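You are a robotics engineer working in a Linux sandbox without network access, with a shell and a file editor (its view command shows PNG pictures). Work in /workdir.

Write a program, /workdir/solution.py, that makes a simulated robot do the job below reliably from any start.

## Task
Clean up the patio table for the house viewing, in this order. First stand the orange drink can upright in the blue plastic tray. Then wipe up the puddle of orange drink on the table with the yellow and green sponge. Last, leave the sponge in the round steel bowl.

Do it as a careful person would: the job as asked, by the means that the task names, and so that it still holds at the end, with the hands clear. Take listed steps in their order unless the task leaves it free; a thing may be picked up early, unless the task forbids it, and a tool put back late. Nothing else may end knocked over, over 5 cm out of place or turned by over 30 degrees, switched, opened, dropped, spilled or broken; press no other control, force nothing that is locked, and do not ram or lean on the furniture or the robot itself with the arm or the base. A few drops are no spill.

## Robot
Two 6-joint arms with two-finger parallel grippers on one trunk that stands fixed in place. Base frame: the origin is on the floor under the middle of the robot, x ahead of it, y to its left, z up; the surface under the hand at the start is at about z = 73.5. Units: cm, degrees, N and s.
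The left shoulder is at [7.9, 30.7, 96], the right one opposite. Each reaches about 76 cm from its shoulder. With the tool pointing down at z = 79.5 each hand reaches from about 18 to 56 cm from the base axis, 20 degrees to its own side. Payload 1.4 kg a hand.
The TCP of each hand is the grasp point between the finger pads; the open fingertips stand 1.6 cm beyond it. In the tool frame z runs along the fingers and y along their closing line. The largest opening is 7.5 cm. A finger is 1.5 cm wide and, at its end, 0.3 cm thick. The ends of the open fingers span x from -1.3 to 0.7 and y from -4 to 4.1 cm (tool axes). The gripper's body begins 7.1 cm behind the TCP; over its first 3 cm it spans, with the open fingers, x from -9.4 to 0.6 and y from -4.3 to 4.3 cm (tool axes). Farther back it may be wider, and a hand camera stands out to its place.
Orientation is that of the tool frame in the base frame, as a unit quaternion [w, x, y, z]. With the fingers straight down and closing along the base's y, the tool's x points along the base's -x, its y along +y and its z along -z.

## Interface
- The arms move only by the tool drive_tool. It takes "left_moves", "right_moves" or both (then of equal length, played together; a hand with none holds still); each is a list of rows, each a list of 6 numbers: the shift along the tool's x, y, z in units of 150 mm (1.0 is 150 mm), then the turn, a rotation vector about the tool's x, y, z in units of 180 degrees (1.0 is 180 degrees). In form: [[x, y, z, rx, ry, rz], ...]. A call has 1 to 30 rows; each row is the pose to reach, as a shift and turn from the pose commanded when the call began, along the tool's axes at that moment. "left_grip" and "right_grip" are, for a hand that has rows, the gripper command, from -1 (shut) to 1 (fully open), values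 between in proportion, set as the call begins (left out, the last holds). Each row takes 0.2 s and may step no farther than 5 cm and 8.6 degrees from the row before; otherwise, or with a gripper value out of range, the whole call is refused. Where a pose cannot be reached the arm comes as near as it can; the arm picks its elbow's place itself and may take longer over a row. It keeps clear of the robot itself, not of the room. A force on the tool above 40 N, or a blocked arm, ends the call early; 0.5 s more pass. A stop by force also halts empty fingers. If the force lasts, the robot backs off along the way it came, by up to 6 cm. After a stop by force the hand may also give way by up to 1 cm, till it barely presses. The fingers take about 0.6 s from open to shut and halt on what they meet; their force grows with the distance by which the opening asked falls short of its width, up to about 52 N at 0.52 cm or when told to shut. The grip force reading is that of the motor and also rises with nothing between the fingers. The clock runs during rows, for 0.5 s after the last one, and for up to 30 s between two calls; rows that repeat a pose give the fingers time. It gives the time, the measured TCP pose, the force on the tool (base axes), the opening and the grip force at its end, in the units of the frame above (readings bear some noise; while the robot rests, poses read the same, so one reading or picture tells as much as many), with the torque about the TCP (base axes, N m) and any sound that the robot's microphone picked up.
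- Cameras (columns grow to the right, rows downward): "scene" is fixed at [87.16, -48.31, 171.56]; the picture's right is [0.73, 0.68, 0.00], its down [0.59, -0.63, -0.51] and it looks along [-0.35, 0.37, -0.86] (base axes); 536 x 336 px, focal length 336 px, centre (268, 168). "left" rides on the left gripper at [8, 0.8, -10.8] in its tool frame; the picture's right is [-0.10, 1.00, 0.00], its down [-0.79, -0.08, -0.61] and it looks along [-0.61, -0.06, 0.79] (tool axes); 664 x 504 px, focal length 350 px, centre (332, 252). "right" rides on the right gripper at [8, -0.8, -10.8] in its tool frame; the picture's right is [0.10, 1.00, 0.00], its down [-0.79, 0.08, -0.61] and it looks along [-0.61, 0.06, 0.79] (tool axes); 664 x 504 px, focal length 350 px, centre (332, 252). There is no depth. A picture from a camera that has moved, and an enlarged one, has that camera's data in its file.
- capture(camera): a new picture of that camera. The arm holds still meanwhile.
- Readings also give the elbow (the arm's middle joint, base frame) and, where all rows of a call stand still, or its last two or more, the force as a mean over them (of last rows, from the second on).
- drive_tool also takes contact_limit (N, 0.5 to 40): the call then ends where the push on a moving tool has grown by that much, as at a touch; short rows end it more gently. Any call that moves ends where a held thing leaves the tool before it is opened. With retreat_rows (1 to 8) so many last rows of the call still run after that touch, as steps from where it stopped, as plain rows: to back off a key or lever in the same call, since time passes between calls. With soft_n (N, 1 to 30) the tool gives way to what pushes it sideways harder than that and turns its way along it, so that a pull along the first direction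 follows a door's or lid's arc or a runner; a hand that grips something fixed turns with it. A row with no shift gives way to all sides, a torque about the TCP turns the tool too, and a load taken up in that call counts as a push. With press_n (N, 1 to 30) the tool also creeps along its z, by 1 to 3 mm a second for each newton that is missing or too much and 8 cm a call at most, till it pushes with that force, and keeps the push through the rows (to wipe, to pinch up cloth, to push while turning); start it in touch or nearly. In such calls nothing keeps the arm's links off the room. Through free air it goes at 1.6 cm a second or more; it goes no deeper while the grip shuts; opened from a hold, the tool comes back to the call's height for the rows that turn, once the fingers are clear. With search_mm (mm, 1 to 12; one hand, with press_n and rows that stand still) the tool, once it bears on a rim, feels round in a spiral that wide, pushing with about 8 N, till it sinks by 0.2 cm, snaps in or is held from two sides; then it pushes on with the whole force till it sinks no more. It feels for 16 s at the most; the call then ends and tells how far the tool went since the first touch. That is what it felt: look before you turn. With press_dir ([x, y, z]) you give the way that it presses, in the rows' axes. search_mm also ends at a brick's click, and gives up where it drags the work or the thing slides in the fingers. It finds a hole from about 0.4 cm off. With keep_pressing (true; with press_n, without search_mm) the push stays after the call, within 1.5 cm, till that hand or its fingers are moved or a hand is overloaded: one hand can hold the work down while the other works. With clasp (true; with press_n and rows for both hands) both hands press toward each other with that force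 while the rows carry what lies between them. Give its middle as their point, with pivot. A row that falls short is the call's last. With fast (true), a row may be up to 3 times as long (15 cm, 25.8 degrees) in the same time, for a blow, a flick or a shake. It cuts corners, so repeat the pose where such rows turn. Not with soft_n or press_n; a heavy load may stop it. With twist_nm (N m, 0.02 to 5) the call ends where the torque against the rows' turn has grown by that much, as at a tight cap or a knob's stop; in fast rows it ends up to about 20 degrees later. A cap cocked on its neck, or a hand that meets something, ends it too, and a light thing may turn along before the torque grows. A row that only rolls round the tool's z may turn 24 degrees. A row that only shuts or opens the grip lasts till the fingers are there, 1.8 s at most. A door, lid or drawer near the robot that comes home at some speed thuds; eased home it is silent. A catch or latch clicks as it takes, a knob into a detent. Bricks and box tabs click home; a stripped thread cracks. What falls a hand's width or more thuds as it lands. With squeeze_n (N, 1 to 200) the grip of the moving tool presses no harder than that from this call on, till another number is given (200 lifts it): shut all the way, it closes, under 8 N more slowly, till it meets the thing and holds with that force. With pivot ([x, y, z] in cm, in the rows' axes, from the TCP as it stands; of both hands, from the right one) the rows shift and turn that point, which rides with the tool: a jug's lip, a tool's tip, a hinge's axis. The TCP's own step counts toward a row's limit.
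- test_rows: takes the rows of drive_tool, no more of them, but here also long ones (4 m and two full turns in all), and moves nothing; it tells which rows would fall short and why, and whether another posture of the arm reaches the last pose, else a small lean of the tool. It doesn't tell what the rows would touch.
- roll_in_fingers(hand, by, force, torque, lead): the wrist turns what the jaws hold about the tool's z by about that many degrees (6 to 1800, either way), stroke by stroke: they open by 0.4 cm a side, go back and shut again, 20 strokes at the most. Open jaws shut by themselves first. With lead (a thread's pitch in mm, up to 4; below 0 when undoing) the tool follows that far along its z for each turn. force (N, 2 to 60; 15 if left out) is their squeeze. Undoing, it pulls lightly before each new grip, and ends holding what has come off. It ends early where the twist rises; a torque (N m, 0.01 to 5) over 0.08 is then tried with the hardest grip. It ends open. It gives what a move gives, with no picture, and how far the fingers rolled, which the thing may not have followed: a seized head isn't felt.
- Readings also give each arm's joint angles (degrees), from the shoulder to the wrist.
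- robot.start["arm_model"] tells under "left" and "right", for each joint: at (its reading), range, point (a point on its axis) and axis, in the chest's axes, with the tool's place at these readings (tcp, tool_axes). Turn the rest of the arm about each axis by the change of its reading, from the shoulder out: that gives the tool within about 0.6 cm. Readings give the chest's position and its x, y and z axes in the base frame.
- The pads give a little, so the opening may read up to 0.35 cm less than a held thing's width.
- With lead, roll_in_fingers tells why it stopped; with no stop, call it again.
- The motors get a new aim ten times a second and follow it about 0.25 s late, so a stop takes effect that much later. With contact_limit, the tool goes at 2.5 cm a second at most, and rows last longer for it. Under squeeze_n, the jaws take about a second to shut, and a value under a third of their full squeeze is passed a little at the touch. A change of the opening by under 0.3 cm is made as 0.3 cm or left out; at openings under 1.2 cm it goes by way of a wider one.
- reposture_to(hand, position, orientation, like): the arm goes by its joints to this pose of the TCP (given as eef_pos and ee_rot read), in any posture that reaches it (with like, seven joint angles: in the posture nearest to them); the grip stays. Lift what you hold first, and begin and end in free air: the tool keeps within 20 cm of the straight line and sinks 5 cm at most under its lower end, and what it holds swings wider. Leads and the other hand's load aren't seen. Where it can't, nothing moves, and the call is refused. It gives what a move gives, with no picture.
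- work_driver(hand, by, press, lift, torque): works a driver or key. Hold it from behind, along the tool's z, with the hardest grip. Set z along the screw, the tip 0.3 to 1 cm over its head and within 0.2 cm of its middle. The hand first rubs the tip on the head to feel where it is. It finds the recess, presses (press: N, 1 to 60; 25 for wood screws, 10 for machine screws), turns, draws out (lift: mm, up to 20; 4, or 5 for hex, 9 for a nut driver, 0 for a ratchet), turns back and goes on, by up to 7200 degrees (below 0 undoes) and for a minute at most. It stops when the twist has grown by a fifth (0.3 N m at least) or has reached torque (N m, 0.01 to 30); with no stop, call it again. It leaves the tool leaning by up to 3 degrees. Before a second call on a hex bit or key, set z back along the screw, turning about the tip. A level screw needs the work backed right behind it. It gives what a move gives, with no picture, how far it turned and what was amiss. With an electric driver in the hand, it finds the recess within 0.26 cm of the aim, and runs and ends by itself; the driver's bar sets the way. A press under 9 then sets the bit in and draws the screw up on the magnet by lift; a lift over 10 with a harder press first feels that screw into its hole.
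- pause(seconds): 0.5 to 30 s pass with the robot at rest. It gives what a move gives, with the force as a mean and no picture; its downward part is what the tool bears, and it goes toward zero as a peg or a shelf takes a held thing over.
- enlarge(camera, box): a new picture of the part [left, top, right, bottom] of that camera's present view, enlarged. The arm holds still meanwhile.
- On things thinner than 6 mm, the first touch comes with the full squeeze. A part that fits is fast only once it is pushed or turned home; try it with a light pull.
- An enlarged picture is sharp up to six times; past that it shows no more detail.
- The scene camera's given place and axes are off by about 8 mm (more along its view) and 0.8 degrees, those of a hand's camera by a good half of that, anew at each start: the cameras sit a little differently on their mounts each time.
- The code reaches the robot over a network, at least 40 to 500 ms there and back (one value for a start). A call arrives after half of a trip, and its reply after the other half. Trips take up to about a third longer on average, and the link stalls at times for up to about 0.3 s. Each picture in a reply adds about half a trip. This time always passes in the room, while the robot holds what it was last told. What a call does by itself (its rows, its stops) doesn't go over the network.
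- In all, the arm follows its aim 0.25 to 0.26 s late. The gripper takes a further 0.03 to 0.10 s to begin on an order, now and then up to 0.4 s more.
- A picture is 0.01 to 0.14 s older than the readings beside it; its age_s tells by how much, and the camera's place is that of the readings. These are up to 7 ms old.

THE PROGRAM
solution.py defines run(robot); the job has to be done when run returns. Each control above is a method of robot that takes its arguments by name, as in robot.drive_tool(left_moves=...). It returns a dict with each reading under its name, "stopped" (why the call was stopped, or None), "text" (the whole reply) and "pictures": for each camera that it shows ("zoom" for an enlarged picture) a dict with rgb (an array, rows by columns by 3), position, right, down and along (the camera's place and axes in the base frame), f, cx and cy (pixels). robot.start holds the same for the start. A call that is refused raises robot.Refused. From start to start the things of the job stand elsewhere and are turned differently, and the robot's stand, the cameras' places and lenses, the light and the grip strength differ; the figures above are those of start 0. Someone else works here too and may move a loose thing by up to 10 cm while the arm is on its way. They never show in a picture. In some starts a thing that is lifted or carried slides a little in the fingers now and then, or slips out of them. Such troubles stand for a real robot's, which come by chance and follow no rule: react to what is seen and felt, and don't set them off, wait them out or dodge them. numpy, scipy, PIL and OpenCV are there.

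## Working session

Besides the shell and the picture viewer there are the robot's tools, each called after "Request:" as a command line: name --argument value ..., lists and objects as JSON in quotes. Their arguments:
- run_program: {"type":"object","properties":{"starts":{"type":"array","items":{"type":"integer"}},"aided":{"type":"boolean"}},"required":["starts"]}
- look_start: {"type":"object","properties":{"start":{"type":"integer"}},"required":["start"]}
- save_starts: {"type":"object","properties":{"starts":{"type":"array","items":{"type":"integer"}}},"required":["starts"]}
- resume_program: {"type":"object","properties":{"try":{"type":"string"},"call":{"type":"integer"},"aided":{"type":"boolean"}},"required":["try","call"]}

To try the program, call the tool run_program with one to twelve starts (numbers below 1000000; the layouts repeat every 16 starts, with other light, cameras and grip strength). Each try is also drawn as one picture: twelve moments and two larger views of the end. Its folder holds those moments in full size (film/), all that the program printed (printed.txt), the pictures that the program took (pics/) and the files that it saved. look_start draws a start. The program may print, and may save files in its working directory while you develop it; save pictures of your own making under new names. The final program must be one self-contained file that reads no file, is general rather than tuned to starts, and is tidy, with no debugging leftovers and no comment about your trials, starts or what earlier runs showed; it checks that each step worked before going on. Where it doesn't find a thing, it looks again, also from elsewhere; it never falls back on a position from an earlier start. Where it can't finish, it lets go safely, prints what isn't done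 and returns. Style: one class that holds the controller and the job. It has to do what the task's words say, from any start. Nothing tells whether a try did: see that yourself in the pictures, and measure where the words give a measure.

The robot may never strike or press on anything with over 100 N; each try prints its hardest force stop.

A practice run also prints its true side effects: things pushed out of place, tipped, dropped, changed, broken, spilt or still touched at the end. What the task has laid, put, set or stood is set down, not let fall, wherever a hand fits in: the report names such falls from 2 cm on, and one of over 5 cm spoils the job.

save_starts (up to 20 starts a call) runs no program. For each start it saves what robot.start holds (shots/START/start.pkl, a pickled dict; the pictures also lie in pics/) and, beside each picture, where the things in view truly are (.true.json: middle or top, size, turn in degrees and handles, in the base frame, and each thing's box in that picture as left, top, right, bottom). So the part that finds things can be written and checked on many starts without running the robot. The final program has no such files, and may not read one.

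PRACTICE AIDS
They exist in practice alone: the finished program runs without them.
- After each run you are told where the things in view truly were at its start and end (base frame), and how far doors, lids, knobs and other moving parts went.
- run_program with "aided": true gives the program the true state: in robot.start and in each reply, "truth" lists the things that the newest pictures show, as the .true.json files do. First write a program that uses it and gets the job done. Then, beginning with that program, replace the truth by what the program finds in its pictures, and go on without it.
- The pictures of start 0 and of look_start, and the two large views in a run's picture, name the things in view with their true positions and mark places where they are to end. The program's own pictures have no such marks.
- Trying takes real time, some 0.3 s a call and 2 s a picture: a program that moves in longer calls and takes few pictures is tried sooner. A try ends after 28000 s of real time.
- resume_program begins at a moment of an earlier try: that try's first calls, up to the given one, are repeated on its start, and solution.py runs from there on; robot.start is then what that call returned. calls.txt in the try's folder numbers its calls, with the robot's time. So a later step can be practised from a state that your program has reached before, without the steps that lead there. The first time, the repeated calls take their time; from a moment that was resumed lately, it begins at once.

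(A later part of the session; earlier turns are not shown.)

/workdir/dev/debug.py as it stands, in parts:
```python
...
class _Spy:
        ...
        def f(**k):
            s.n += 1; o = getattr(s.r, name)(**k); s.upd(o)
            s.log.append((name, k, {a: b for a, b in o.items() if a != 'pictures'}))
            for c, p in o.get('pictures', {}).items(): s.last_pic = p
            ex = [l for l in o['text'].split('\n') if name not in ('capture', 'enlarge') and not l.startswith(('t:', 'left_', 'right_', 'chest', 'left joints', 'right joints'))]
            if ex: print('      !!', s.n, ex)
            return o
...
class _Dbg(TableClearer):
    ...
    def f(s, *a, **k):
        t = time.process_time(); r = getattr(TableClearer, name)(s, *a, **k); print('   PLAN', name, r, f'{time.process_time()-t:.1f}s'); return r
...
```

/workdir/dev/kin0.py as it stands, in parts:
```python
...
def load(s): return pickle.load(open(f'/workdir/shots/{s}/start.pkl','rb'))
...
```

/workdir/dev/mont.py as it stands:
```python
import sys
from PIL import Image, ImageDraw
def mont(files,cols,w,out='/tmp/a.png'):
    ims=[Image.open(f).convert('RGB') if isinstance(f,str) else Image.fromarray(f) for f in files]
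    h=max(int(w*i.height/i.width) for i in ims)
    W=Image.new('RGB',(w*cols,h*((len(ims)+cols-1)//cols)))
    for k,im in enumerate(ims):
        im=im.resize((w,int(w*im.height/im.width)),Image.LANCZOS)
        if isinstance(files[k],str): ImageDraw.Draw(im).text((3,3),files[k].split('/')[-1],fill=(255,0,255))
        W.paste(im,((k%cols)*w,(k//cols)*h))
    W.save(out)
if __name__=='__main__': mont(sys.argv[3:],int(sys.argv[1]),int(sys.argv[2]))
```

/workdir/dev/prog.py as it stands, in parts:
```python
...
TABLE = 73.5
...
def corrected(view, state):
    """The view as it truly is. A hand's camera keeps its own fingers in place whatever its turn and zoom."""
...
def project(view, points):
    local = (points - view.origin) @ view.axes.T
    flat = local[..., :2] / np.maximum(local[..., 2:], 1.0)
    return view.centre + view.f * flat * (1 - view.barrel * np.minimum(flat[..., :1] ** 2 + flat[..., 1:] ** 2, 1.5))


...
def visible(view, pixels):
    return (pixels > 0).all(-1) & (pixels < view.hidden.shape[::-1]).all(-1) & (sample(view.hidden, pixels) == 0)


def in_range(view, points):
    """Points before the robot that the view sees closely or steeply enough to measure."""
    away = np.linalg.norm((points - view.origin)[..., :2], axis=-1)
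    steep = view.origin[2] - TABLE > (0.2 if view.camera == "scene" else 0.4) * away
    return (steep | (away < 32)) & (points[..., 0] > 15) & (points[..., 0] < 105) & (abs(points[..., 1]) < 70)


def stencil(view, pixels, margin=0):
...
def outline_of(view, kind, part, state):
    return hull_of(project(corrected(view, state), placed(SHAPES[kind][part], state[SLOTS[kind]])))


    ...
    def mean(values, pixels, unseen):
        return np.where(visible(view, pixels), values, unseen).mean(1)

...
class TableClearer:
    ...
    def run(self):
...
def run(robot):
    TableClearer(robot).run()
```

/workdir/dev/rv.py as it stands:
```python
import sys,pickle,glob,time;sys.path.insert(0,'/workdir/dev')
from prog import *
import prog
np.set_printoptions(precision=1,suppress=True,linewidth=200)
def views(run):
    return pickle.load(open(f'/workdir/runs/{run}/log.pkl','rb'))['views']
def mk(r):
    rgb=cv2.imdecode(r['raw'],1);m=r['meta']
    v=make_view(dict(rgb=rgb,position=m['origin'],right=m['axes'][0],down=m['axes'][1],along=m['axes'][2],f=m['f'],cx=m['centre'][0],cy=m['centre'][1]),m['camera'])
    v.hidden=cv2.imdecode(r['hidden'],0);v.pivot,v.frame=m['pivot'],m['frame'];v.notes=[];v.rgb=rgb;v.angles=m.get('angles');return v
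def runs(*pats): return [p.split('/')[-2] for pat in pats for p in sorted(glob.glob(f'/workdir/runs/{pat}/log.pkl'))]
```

View /workdir/runs/040_start182/film.png

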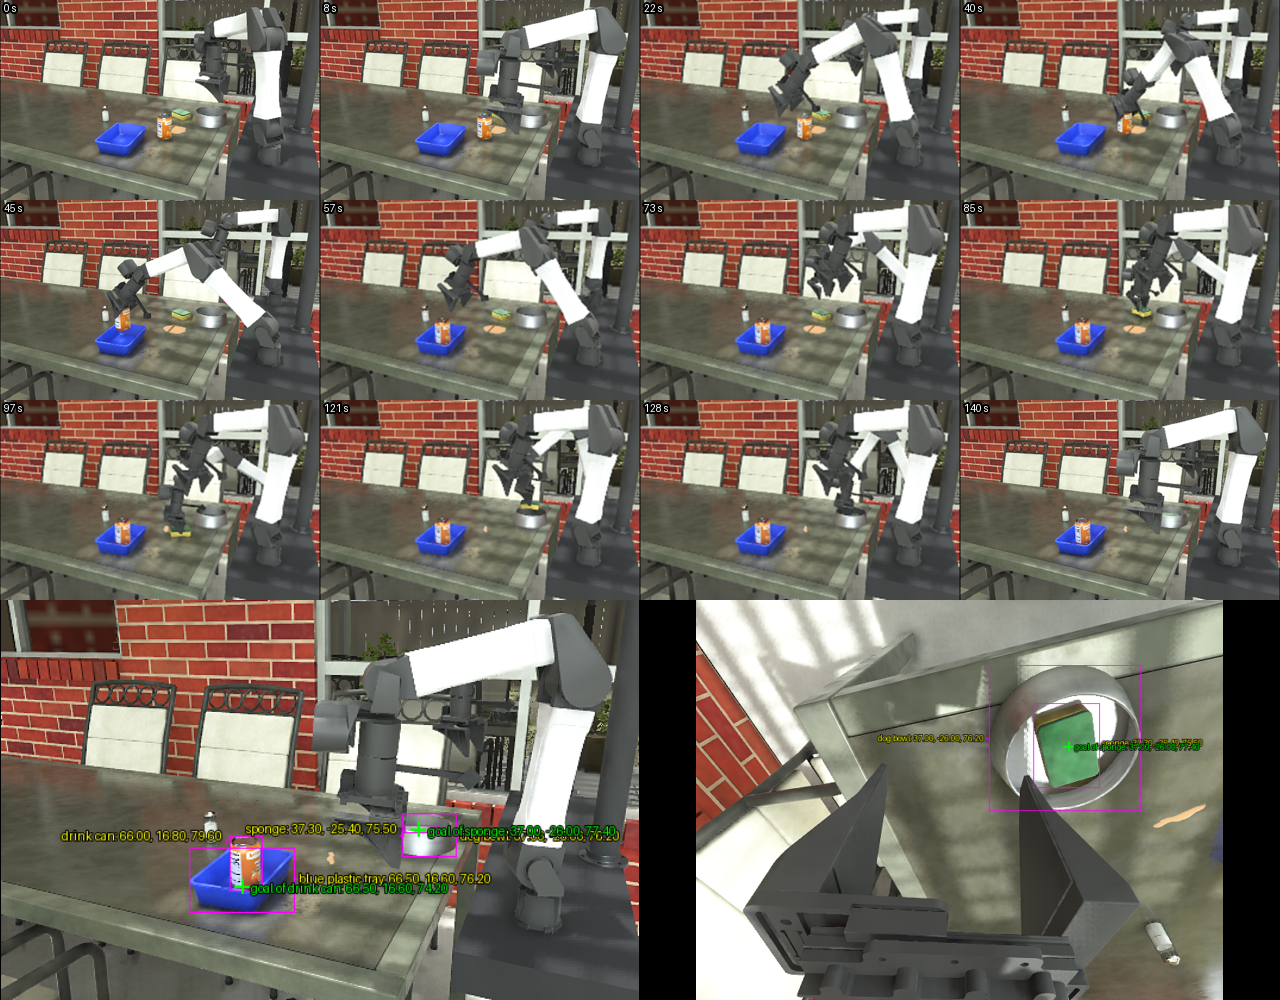

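```bash
cd /workdir/runs/040_start182; python ../../dev/mont.py 3 530 v005_scene.jpg v007_left.jpg v009_right.jpg v040_right.jpg v065_scene.jpg v066_left.jpg; cat ../../dev/rep.py | head -40; ls ../../dev
```

```text
# replay logged views through the present filter: rep.py [-v] patterns
from rv import *
from multiprocessing import Pool
from kin0 import load
Z={'can':79.3,'tray':76.2,'bowl':76.2,'sponge':75.1}
START=load(0)
class R(TableClearer):
    def view(s,camera,around=None):
        v=mk(s.rec)
        if camera in HANDS: s.drift(v)
        return v
def one(run,cb=None):
    j=R(SimpleNamespace(start=START));rows=[];prev=None
    for r in views(run):
        j.rec=r;T=r['truth'];cam=r['meta']['camera']
        for k in POSTURES:
            sl=SLOTS[k]
            if k not in r['before'][2]: j.known.pop(k,None)
            elif prev is not None and np.linalg.norm((r['before'][0]-prev)[sl][:2])>1:
                j.state,j.cov=loosened(j.state,j.cov,k,r['before'][0][sl]);j.cov[sl,sl]=[2,2,100];j.known[k]=k
        prev=r['after'][0];held=[k for k in POSTURES if k not in r['after'][1] and r['n']>12]
        was=set(j.known);before=j.state.copy(),j.cov.copy();t=time.process_time()
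        v=j.look(cam,[k for k in POSTURES if k not in held]);dt=time.process_time()-t
        for k in POSTURES:
            if k not in T or k in held: continue
            normal=T[k][4]<5 and -.4<T[k][3]-Z[k]<.5;s=j.state.copy();s[SLOTS[k]]=T[k][:3]
            o=outline_of(v,k,0,s);P=placed(4*UP,T[k]);cv=corrected(v,s);d=np.linalg.norm(cv.origin-P)
            shown=(stencil(v,o)>v.hidden).sum()/(area(o)+1)*((P-cv.origin)@cv.axes[2]>3)*in_range(cv,P)
            notes=[n for n in v.notes if n.split()[0].endswith(k)];best=max(notes,key=lambda n:float(n.split('sc')[1].split()[0]),default='')
            rows.append(dict(run=run,n=r['n'],cam=cam,k=k,found=k in v.found,shown=shown,d=d,err=(j.place(k)-T[k][:3])[:2],normal=normal,note=best,known=k in was,dt=dt,odd=j.known.get(k,k)!=k))
        if cb: cb(j,r,v,before)
    return rows
if __name__=='__main__':
    cv2.setNumThreads(1);pats=[a for a in sys.argv[1:] if a[0]!='-']
    with Pool(2) as p: rows=sum(p.map(one,runs(*pats),1),[])
    pickle.dump(rows,open('/tmp/rows.pkl','wb'))
    for k in POSTURES:
        for name,f in (('scene',lambda r:r['cam']=='scene'),('far',lambda r:r['cam']!='scene' and r['d']>24),('near',lambda r:r['cam']!='scene' and r['d']<=24)):
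            a=[r for r in rows if r['k']==k and f(r) and r['normal'] and r['shown']>.6];g=[r for r in a if r['found']]
            if g:
base.py
baseline_025.py
build.sh
col.py
debug.py
delta.py
e_.py
ed.py
edges.py
err0.py
fake.py
fallen_data.py
fing.py
fing2.py
fing3.py
fmc.py
fp.py
fv.py
fv2.py
fv3.py
fv4.py
gfit.py
head_v1.py
head_v2.py
head_v3.py
head_v4.py
jb.py
job_v1.py
job_v2.py
job_v3.py
job_v4.py
kin0.py
lag.py
land.py
lens.py
lens2.py
m.sh
mc.py
meanfinger.npy
mont.py
nv.py
nv2.py
nv3.py
nvs.py
o.sh
plan.py
prog.py
prog_old.py
rect.py
rel.py
rep.py
rv.py
seat.py
sh.py
show.py
t_.py
tv.py
tv2.py
v1.py
```

View /tmp/a.png

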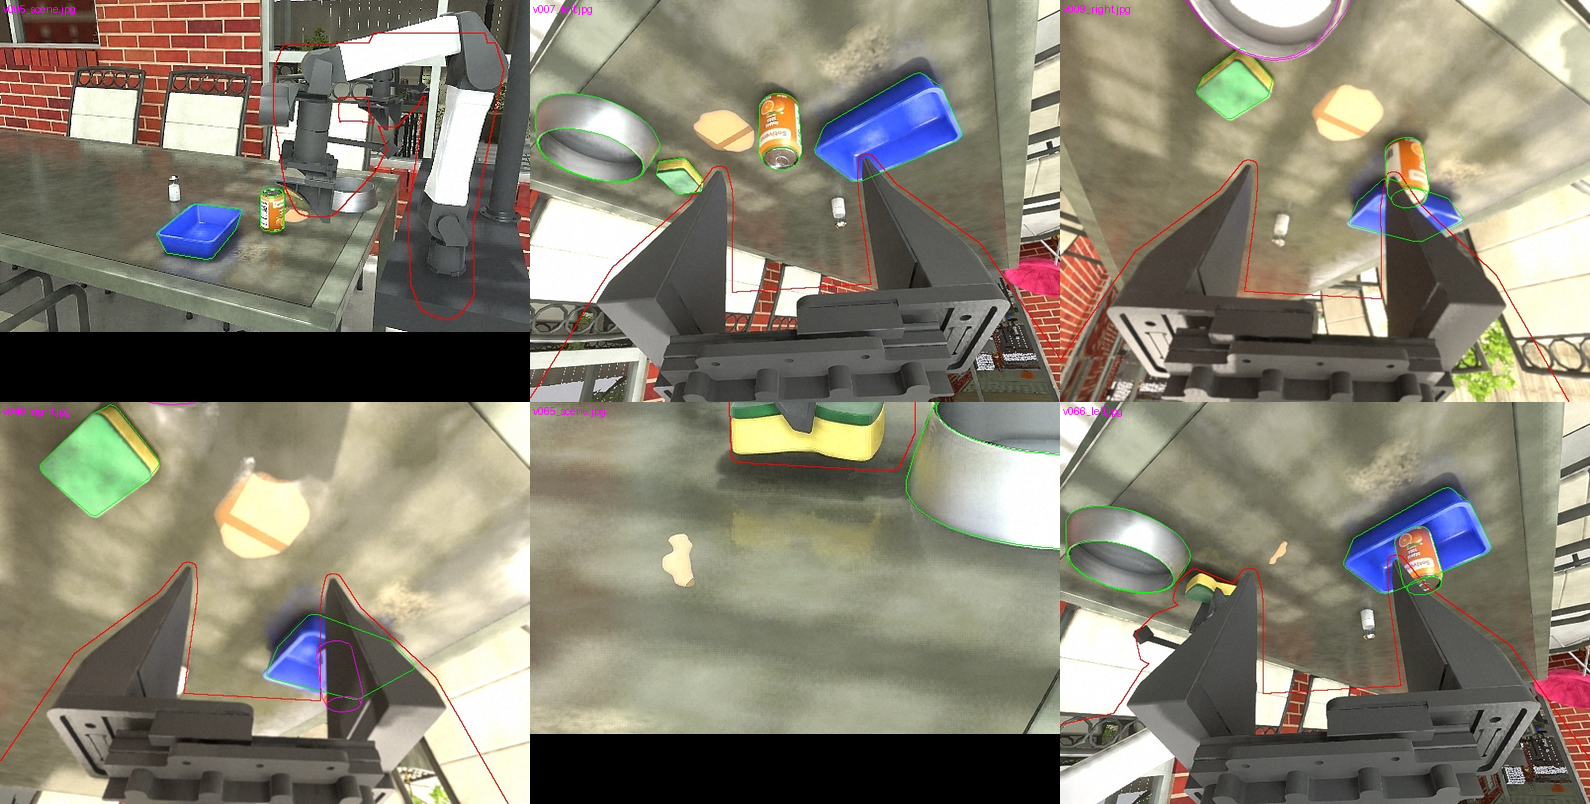

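```bash
cd /workdir/dev; cat rv.py; ls -d ../runs/*/log.pkl | wc -l; ls -d ../runs/*/log.pkl | cut -d/ -f3 | cut -d_ -f1 | uniq -c | tr '\n' ' '; cat ../shots/0/pics/*scene.true.json 2>/dev/null | head -c 1500; ls ../shots/0 ../shots/0/pics; df -h /workdir | tail -1
```

```text
import sys,pickle,glob,time;sys.path.insert(0,'/workdir/dev')
from prog import *
import prog
np.set_printoptions(precision=1,suppress=True,linewidth=200)
def views(run):
    return pickle.load(open(f'/workdir/runs/{run}/log.pkl','rb'))['views']
def mk(r):
    rgb=cv2.imdecode(r['raw'],1);m=r['meta']
    v=make_view(dict(rgb=rgb,position=m['origin'],right=m['axes'][0],down=m['axes'][1],along=m['axes'][2],f=m['f'],cx=m['centre'][0],cy=m['centre'][1]),m['camera'])
    v.hidden=cv2.imdecode(r['hidden'],0);v.pivot,v.frame=m['pivot'],m['frame'];v.notes=[];v.rgb=rgb;v.angles=m.get('angles');return v
def runs(*pats): return [p.split('/')[-2] for pat in pats for p in sorted(glob.glob(f'/workdir/runs/{pat}/log.pkl'))]
185
      1 002       1 003       1 005       1 006       7 007       1 008       1 009       1 011       1 012       3 013       4 014      12 015       6 017       3 018       6 019       4 020      10 021       8 022      10 023      10 024       8 026       2 027      10 028      10 029       8 030       4 031      10 032      12 033      12 038      10 039       8 040 {"time_s": 0.0, "things": [{"name": "drink can", "centre": [62.2, 8.8, 79.3], "size": [6.6, 6.6, 11.5], "yaw": 50.0, "tilt": 0, "foot_top_z": [73.5, 85.0], "box": [321, 136, 346, 169]}, {"name": "blue plastic tray", "centre": [80.5, -25.0, 76.2], "size": [21.0, 15.0, 5.5], "yaw": -132.0, "tilt": 0, "foot_top_z": [73.5, 79.0], "box": [269, 238, 355, 304]}, {"name": "sponge", "centre": [47.9, -29.6, 75.1], "corners": [[44.4,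 -33.8, 73.8], [50.4, -34.4, 73.8], [51.3, -25.5, 75.2], [45.3, -24.9, 73.8]], "top_z": 76.7, "box": [201, 193, 237, 228]}, {"name": "dog bowl", "centre": [35.6, -10.4, 76.2], "size": [19.0, 19.0, 5.5], "yaw": -129.0, "tilt": 0, "foot_top_z": [73.5, 79.0], "box": [209, 125, 263, 176]}]}../shots/0:
pics
start.pkl

../shots/0/pics:
000_left.json
000_left.png
000_left.true.json
000_right.json
000_right.png
000_right.true.json
000_scene.json
000_scene.png
000_scene.true.json
/dev/vda        252G  7.0G   75G   9% /
```

```bash
cd /workdir/dev; cat > pd.py <<'EOF'
# puddle data: rectified crops round the puddle from logged views -> /tmp/pd.pkl
from rv import *
from multiprocessing import Pool
import re
def one(run):
    try: vs=[r for r in views(run) if 'after' in r]
    except Exception: return []
    pud=[r['puddle'] for r in vs if r.get('puddle') is not None]
    if not pud: return []
    txt=open(f'/workdir/runs/{run}/out.txt').read();m=re.search(r'^ *(\d+) t\d+ . \S*wipe/',txt,re.M);wn=int(m.group(1)) if m else 9999
    mid=pud[-1].mean(0);out=[]
    for r in vs:
        try:
            v=mk(r);state,known=r['after'];seen=corrected(v,state)
            for kind in known.values(): seen.hidden=seen.hidden|stencil(v,outline_of(v,kind,0,state),3)
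        except Exception as e: continue
        cells=np.stack(np.meshgrid(*(c+np.arange(-16,16,.25) for c in mid[:2]),TABLE),-1)[:,:,0]
        px=project(seen,cells);shown=visible(seen,px)&in_range(seen,cells)&((cells-seen.origin)@seen.axes[2]>3)
        core=np.linalg.norm((cells-mid)[...,:2],axis=-1)<7
        if shown[core].mean()<.9: continue
        sm=np.exp(v.log)-.04
        out.append(dict(run=run,n=r['n'],cam=r['meta']['camera'],wiped=r['n']>wn,img=cv2.remap(sm,(px-.5).astype(np.float32),None,cv2.INTER_LINEAR).astype(np.float16),shown=shown,lay=int(run.split('start')[1].split('_')[0])%16,d=np.linalg.norm(seen.origin-mid),mid=mid))
    return out
if __name__=='__main__':
    cv2.setNumThreads(1)
    with Pool(2) as p: D=sum(p.map(one,runs('01[3-9]*','02*','03*','04*'),1),[])
    pickle.dump(D,open('/tmp/pd.pkl','wb'));print(len(D),sum(d['wiped'] for d in D))
EOF
OMP_NUM_THREADS=1 python pd.py
```

```text
1418 220
```

```bash
cd /workdir/dev; cat > pe.py <<'EOF'
import pickle,numpy as np,cv2,collections
from mont import mont
D=pickle.load(open('/tmp/pd.pkl','rb'))
def old(img,shown):
    c=np.log(img+.04);r,g,b=np.moveaxis(c-np.median(c[shown],axis=0),2,0);h=cv2.cvtColor(img,cv2.COLOR_RGB2HSV)[...,0]
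    return shown&(r-g>.1)&(g-b>.03)&(r>.1)&(h>17)
def parts(wet):
    n,l,s,c=cv2.connectedComponentsWithStats(cv2.morphologyEx(wet.astype(np.uint8),cv2.MORPH_OPEN,np.ones((2,2))))
    return [(l==i) for i in range(1,n) if s[i,4]>=5]
yy,xx=np.mgrid[:128,:128];rad=np.hypot(xx-64,yy-64)/4
def score(f):
    for d in D:
        img=d['img'].astype(np.float32);ps=parts(f(img,d['shown']));d['ps']=ps
        near=[p for p in ps if rad[p].min()<5];d['area']=max([p.sum() for p in near],default=0)/16
        d['all']=sum(p.sum() for p in ps if rad[p].min()<11)/16
def show(L,cols=12,w=128,out='/tmp/a.png'):
    ims=[]
    for d in L:
        im=(np.clip(d['img'].astype(np.float32),0,1)*255).astype(np.uint8).copy();im[~d['shown']]//=4
        for p in d['ps']: im[cv2.dilate(p.astype(np.uint8),np.ones((3,3)))>p]=(0,0,255)
        cv2.putText(im,f"{d['run'].replace('_start','/')}:{d['n']}{d['cam'][0]}",(1,10),0,.36,(0,255,255));ims.append(im)
    mont(ims,cols,w,out)
if __name__=='__main__':
    score(old);med={}
    for l in range(16):
        a=np.array([d['area'] for d in D if d['lay']==l and not d['wiped']]);med[l]=np.median(a);print(l,len(a),np.percentile(a,[0,5,25,50,75,95,100]).round(0))
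    bad=[d for d in D if not d['wiped'] and d['area']<.7*med[d['lay']]];print(len(bad),collections.Counter(d['run'] for d in bad))
    show(bad[-96:])
EOF
OMP_NUM_THREADS=1 python pe.py
```

```text
0 96 [ 20.  89.  93.  95.  98. 100. 103.]
1 59 [ 20.  33.  87.  94.  97. 102. 107.]
2 41 [ 24.  66.  88.  94.  96. 117. 125.]
3 112 [ 83.  88.  92.  94.  96.  98. 175.]
4 63 [ 17.  19.  26.  90.  95. 103. 104.]
5 72 [ 0. 17. 93. 94. 96. 97. 99.]
6 66 [17. 19. 21. 31. 91. 95. 97.]
7 163 [  7.  11.  34.  92.  96. 101. 152.]
8 95 [16. 19. 27. 51. 95. 98. 98.]
9 57 [ 13.  19.  30.  79.  96. 100. 101.]
10 76 [ 19.  24.  90.  95.  98. 102. 106.]
11 56 [ 16.  18.  20.  35.  99. 101. 102.]
12 97 [  0.  17.  20.  34.  91.  94. 107.]
13 27 [30. 37. 90. 92. 94. 98. 99.]
14 58 [ 18.  22.  86.  92.  94.  99. 104.]
15 60 [16. 44. 86. 93. 97. 98. 99.]
270 Counter({'024_start103': 20, '030_start8': 9, '022_start103': 8, '023_start27': 8, '030_start11': 8, '031_start12': 8, '021_start92': 7, '029_start103': 7, '023_start21': 6, '029_start142': 6, '030_start9': 6, '038_start156': 6, '038_start164': 6, '040_start182': 6, '024_start116': 5, '030_start6': 5, '030_start7': 5, '031_start8': 5, '033_start153': 5, '039_start170': 5, '017_start40': 4, '024_start72': 4, '028_start11': 4, '033_start148': 4, '039_start169': 4, '040_start175': 4, '021_start84': 3, '021_start89': 3, '023_start17': 3, '023_start20': 3, '023_start28': 3, '026_start7': 3, '028_start9': 3, '033_start150': 3, '038_start166': 3, '039_start172': 3, '039_start173': 3, '039_start181': 3, '017_start46': 2, '018_start58': 2, '019_start44': 2, '019_start58': 2, '020_start58': 2, '020_start74': 2, '021_start81': 2, '021_start86': 2, '021_start91': 2, '021_start95': 2, '022_start104': 2, '022_start93': 2, '023_start23': 2, '024_start21':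 2, '028_start8': 2, '029_start140': 2, '030_start12': 2, '032_start103': 2, '032_start12': 2, '032_start8': 2, '033_start152': 2, '038_start161': 2, '038_start167': 2, '040_start176': 2, '040_start180': 2, '040_start183': 2, '017_start39': 1, '019_start52': 1, '019_start57': 1, '022_start106': 1, '024_start112': 1, '026_start22': 1, '026_start8': 1, '027_start22': 1, '028_start15': 1, '028_start7': 1, '029_start143': 1, '032_start142': 1, '033_start154': 1, '033_start155': 1, '038_start162': 1, '039_start174': 1, '040_start178': 1})
```

View /tmp/a.png

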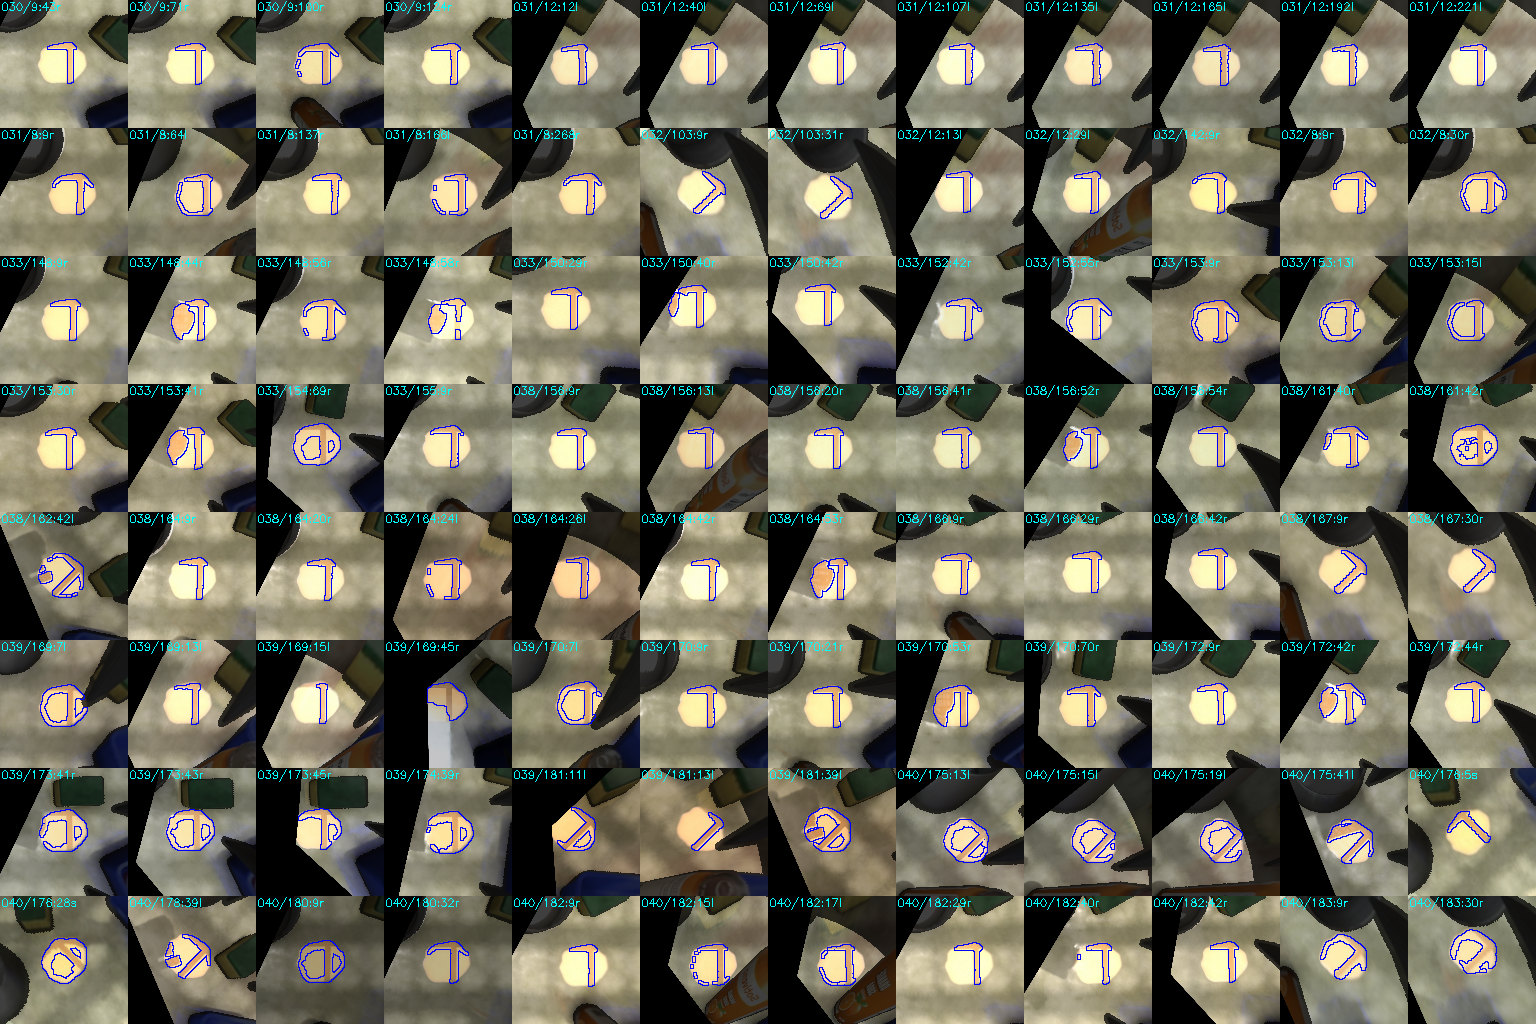

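```bash
cd /workdir/dev; cat > pf.py <<'EOF'
from pe import *
import matplotlib; matplotlib.use('Agg'); import matplotlib.pyplot as plt
rng=np.random.default_rng(0);P=[];N=[]
k=lambda r:(np.hypot(*np.mgrid[-32:33,-32:33])/4<r).astype(np.float32)
K=k(5.3)/k(5.3).sum()-(k(7.5)-k(5.8))/(k(7.5)-k(5.8)).sum()
for d in D:
    img=d['img'].astype(np.float32);c=np.log(img+.04);m=np.median(c[d['shown']],axis=0);f=np.dstack([c-m,img,np.broadcast_to(m,c.shape)])
    if d['wiped']: continue
    s=cv2.filter2D(f[...,0]*d['shown'],-1,K);s[rad>4]=-9;i,j=np.unravel_index(s.argmax(),s.shape);r=np.hypot(yy-i,xx-j)/4;d['r']=r
    if s.max()<.15: continue
    p=f[(r<4.3)&d['shown']];n=f[(r>7.5)&d['shown']]
    P.append(p[rng.integers(len(p),size=60)]);N.append(n[rng.integers(len(n),size=600)])
P=np.vstack(P);N=np.vstack(N);pickle.dump((P,N),open('/tmp/pn.pkl','wb'))
fig,ax=plt.subplots(2,3,figsize=(16,10))
F=[('r',lambda f:f[:,0],'r-g',lambda f:f[:,0]-f[:,1]),('r',lambda f:f[:,0],'r-b',lambda f:f[:,0]-f[:,2]),('r-g',lambda f:f[:,0]-f[:,1],'g-b',lambda f:f[:,1]-f[:,2]),
('R',lambda f:f[:,3],'r',lambda f:f[:,0]),('R',lambda f:f[:,3],'r-b',lambda f:f[:,0]-f[:,2]),('R',lambda f:f[:,3],'r-g',lambda f:f[:,0]-f[:,1])]
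for a,(nx,fx,ny,fy) in zip(ax.ravel(),F):
    a.plot(fx(N),fy(N),',',c='k',alpha=.15);a.plot(fx(P),fy(P),',',c='r',alpha=.3);a.set_xlabel(nx);a.set_ylabel(ny);a.grid()
    a.set_xlim(*{'r':(-.3,1.3),'R':(.3,1.02),'r-g':(-.2,.5)}[nx]);a.set_ylim(*{'r':(-.3,1.3),'r-g':(-.2,.5),'r-b':(-.3,.8),'g-b':(-.3,.5)}[ny])
plt.tight_layout();plt.savefig('/tmp/a.png',dpi=90)
EOF
OMP_NUM_THREADS=1 python pf.py
```

```text
Traceback (most recent call last):
  File "/workdir/dev/pf.py", line 2, in <module>
    import matplotlib; matplotlib.use('Agg'); import matplotlib.pyplot as plt
    ^^^^^^^^^^^^^^^^^
ModuleNotFoundError: No module named 'matplotlib'
```

View /tmp/a.png

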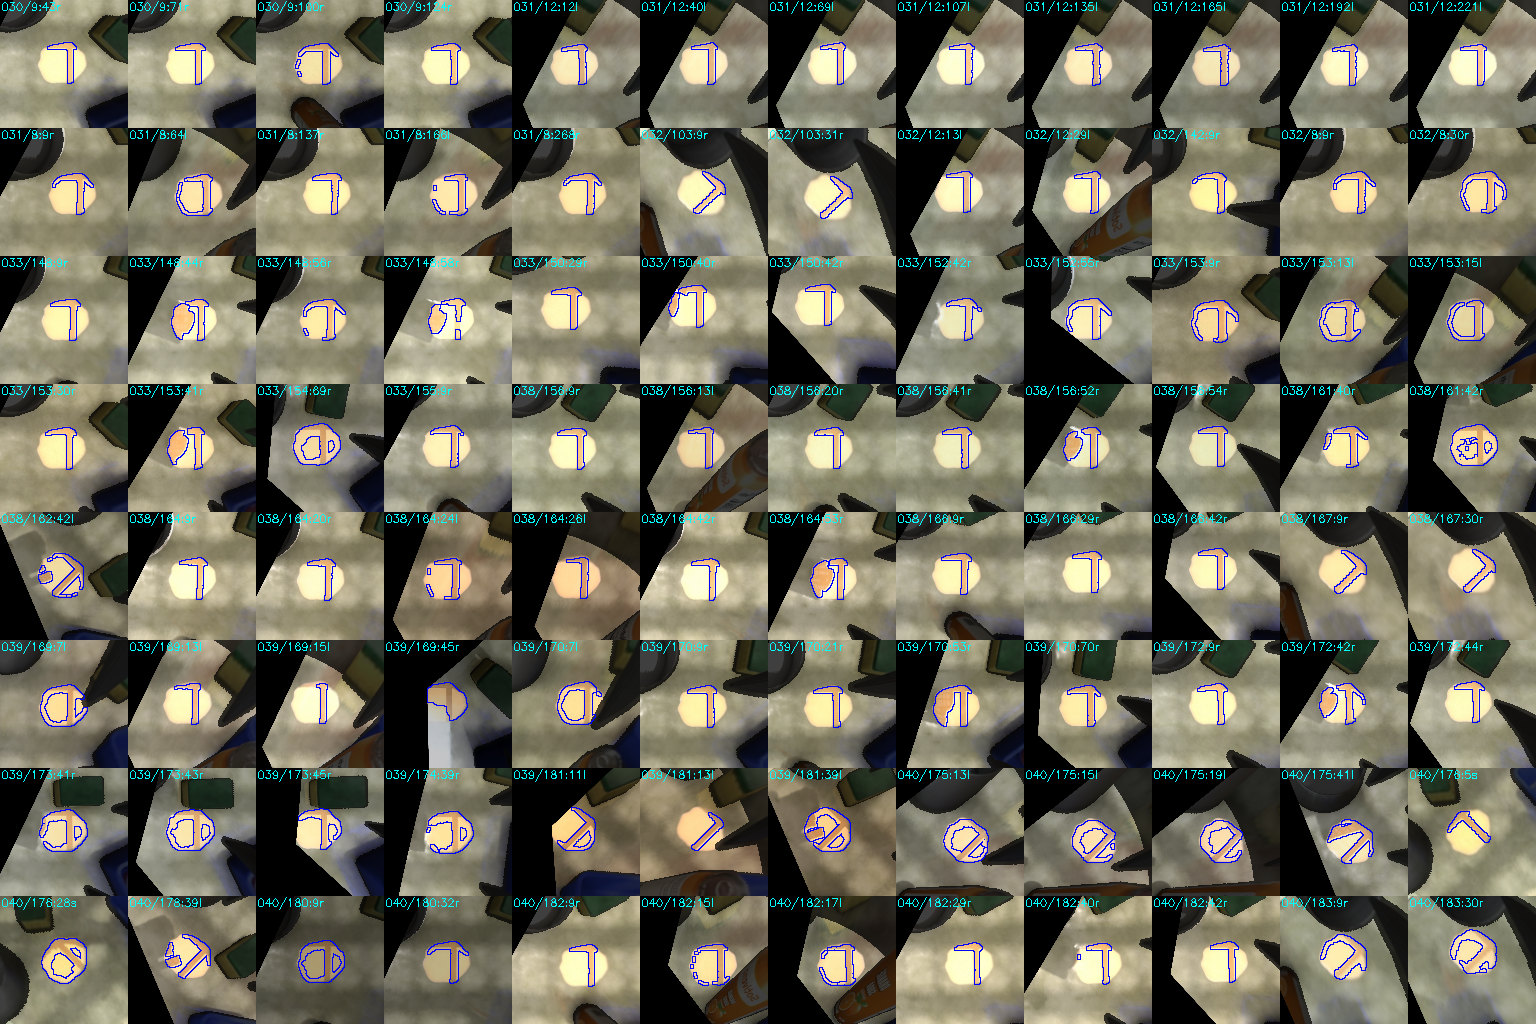

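```bash
cd /workdir/dev; python - <<'EOF'
s=open('pf.py').read()
s=s.replace("import matplotlib; matplotlib.use('Agg'); import matplotlib.pyplot as plt\n","").replace("fig,ax=plt.subplots(2,3,figsize=(16,10))\n","")
s=s[:s.index("for a,(nx")]+'''ims=[]
for nx,fx,ny,fy in F:
    X={'r':(-.3,1.3),'R':(.3,1.02),'r-g':(-.2,.5)}[nx];Y={'r':(-.3,1.3),'r-g':(-.2,.5),'r-b':(-.3,.8),'g-b':(-.3,.5)}[ny]
    h=lambda f:np.kron(np.log1p(np.histogram2d(fy(f),fx(f),200,[Y,X])[0])[::-1],np.ones((2,2)))
    n,p=np.clip(h(N)/3,0,1),np.clip(h(P)/2,0,1);im=(255*np.dstack([1-n,1-np.maximum(n,p),1-p])).astype(np.uint8).copy()
    for v in np.arange(-.4,1.4,.1):
        x=int((v-X[0])/(X[1]-X[0])*400);y=400-int((v-Y[0])/(Y[1]-Y[0])*400);cv2.line(im,(x,0),(x,400),(200,200,200));cv2.line(im,(0,y),(400,y),(200,200,200))
        cv2.putText(im,f'{v:.1f}',(x-8,397),0,.28,(0,0,0));cv2.putText(im,f'{v:.1f}',(0,y),0,.3,(0,0,0))
    cv2.putText(im,f'x={nx} y={ny}',(40,15),0,.5,(0,0,0));ims.append(im)
mont(ims,3,460)
'''
open('pf.py','w').write(s)
EOF
OMP_NUM_THREADS=1 python pf.py
```

```text
(no output)
```

View /tmp/a.png

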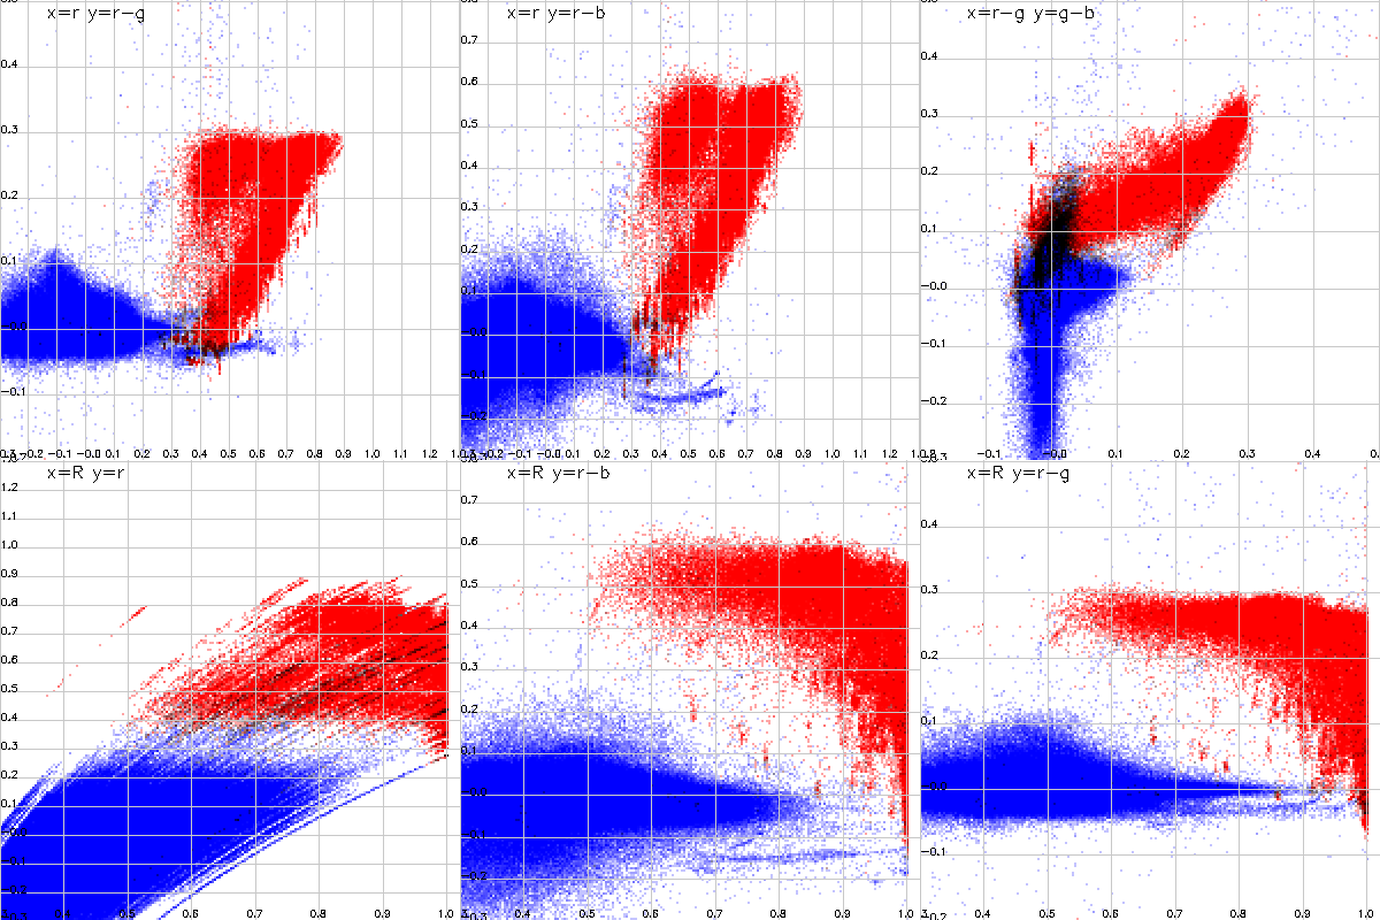

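```bash
cd /workdir/dev; cat > pg.py <<'EOF'
from pe import *
def new(img,shown):
    c=np.log(img+.04);c[~shown]=np.median(c[shown],axis=0)
    t=cv2.medianBlur(((c+3.3)*75).astype(np.uint8),101)/75-3.3+.5/75
    r,g,b=np.moveaxis(c-t,2,0);h=cv2.cvtColor(img,cv2.COLOR_RGB2HSV)[...,0]
    tinted=(r-g>.1)&(g-b>.03)&(r>.1)
    glaring=(r>.25)&((2*r-b>.45)&(r-b>-.02)|(img[...,0]>.97)&(g-b>-.05))
    return shown&(tinted|glaring)&(h>17)
score(new);med={}
for l in range(16):
    a=np.array([d['area'] for d in D if d['lay']==l and not d['wiped']]);med[l]=np.median(a);print(l,len(a),np.percentile(a,[0,5,25,50,75,95,100]).round(0))
bad=[d for d in D if not d['wiped'] and not .85<d['area']/med[d['lay']]<1.2];print(len(bad))
ex=[d for d in D if not d['wiped'] and d['all']-d['area']>.5 and not any(d is b for b in bad)];print(len(ex))
w=[d for d in D if d['wiped'] and d['all']>0];print(len(w),[(d['run'],d['n'],d['all']) for d in w])
show(w+bad[:48]+ex[:30])
EOF
OMP_NUM_THREADS=1 python pg.py
```

```text
0 96 [ 89.  92.  94.  96.  99. 101. 103.]
1 59 [ 90.  91.  94.  97.  98. 101. 108.]
2 41 [ 83.  89.  93.  96.  98. 119. 127.]
3 112 [ 86.  91.  94.  95.  96.  99. 179.]
4 63 [ 59.  89.  92.  95.  97. 103. 104.]
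5 72 [ 20.  90.  95.  96.  98.  99. 100.]
6 66 [87. 90. 93. 95. 96. 98. 99.]
7 163 [ 73.  88.  93.  95.  97. 102. 160.]
8 95 [82. 90. 93. 94. 97. 98. 99.]
9 57 [ 72.  91.  94.  95.  97. 101. 101.]
10 76 [ 92.  93.  95.  96.  99. 102. 107.]
11 56 [ 83.  91.  93.  95.  99. 101. 102.]
12 97 [ 68.  88.  92.  94.  95.  96. 107.]
13 27 [ 88.  90.  94.  95.  97. 100. 101.]
14 58 [ 83.  86.  89.  92.  95. 100. 106.]
15 60 [ 90.  91.  93.  96.  98. 100. 102.]
17
11
17 [('017_start37', 72, np.float64(0.375)), ('017_start46', 89, np.float64(3.625)), ('017_start46', 98, np.float64(5.5)), ('021_start86', 62, np.float64(0.375)), ('022_start101', 78, np.float64(0.375)), ('022_start101', 83, np.float64(0.5)), ('024_start72', 87, np.float64(16.1875)), ('033_start150', 68, np.float64(10.4375)), ('033_start150', 69, np.float64(16.6875)), ('033_start151', 92, np.float64(2.5625)), ('038_start165', 77, np.float64(6.3125)), ('038_start165', 81, np.float64(7.1875)), ('039_start169', 71, np.float64(0.4375)), ('040_start182', 65, np.float64(9.5)), ('040_start182', 66, np.float64(11.375)), ('040_start182', 68, np.float64(11.6875)), ('040_start182', 69, np.float64(8.625))]
```

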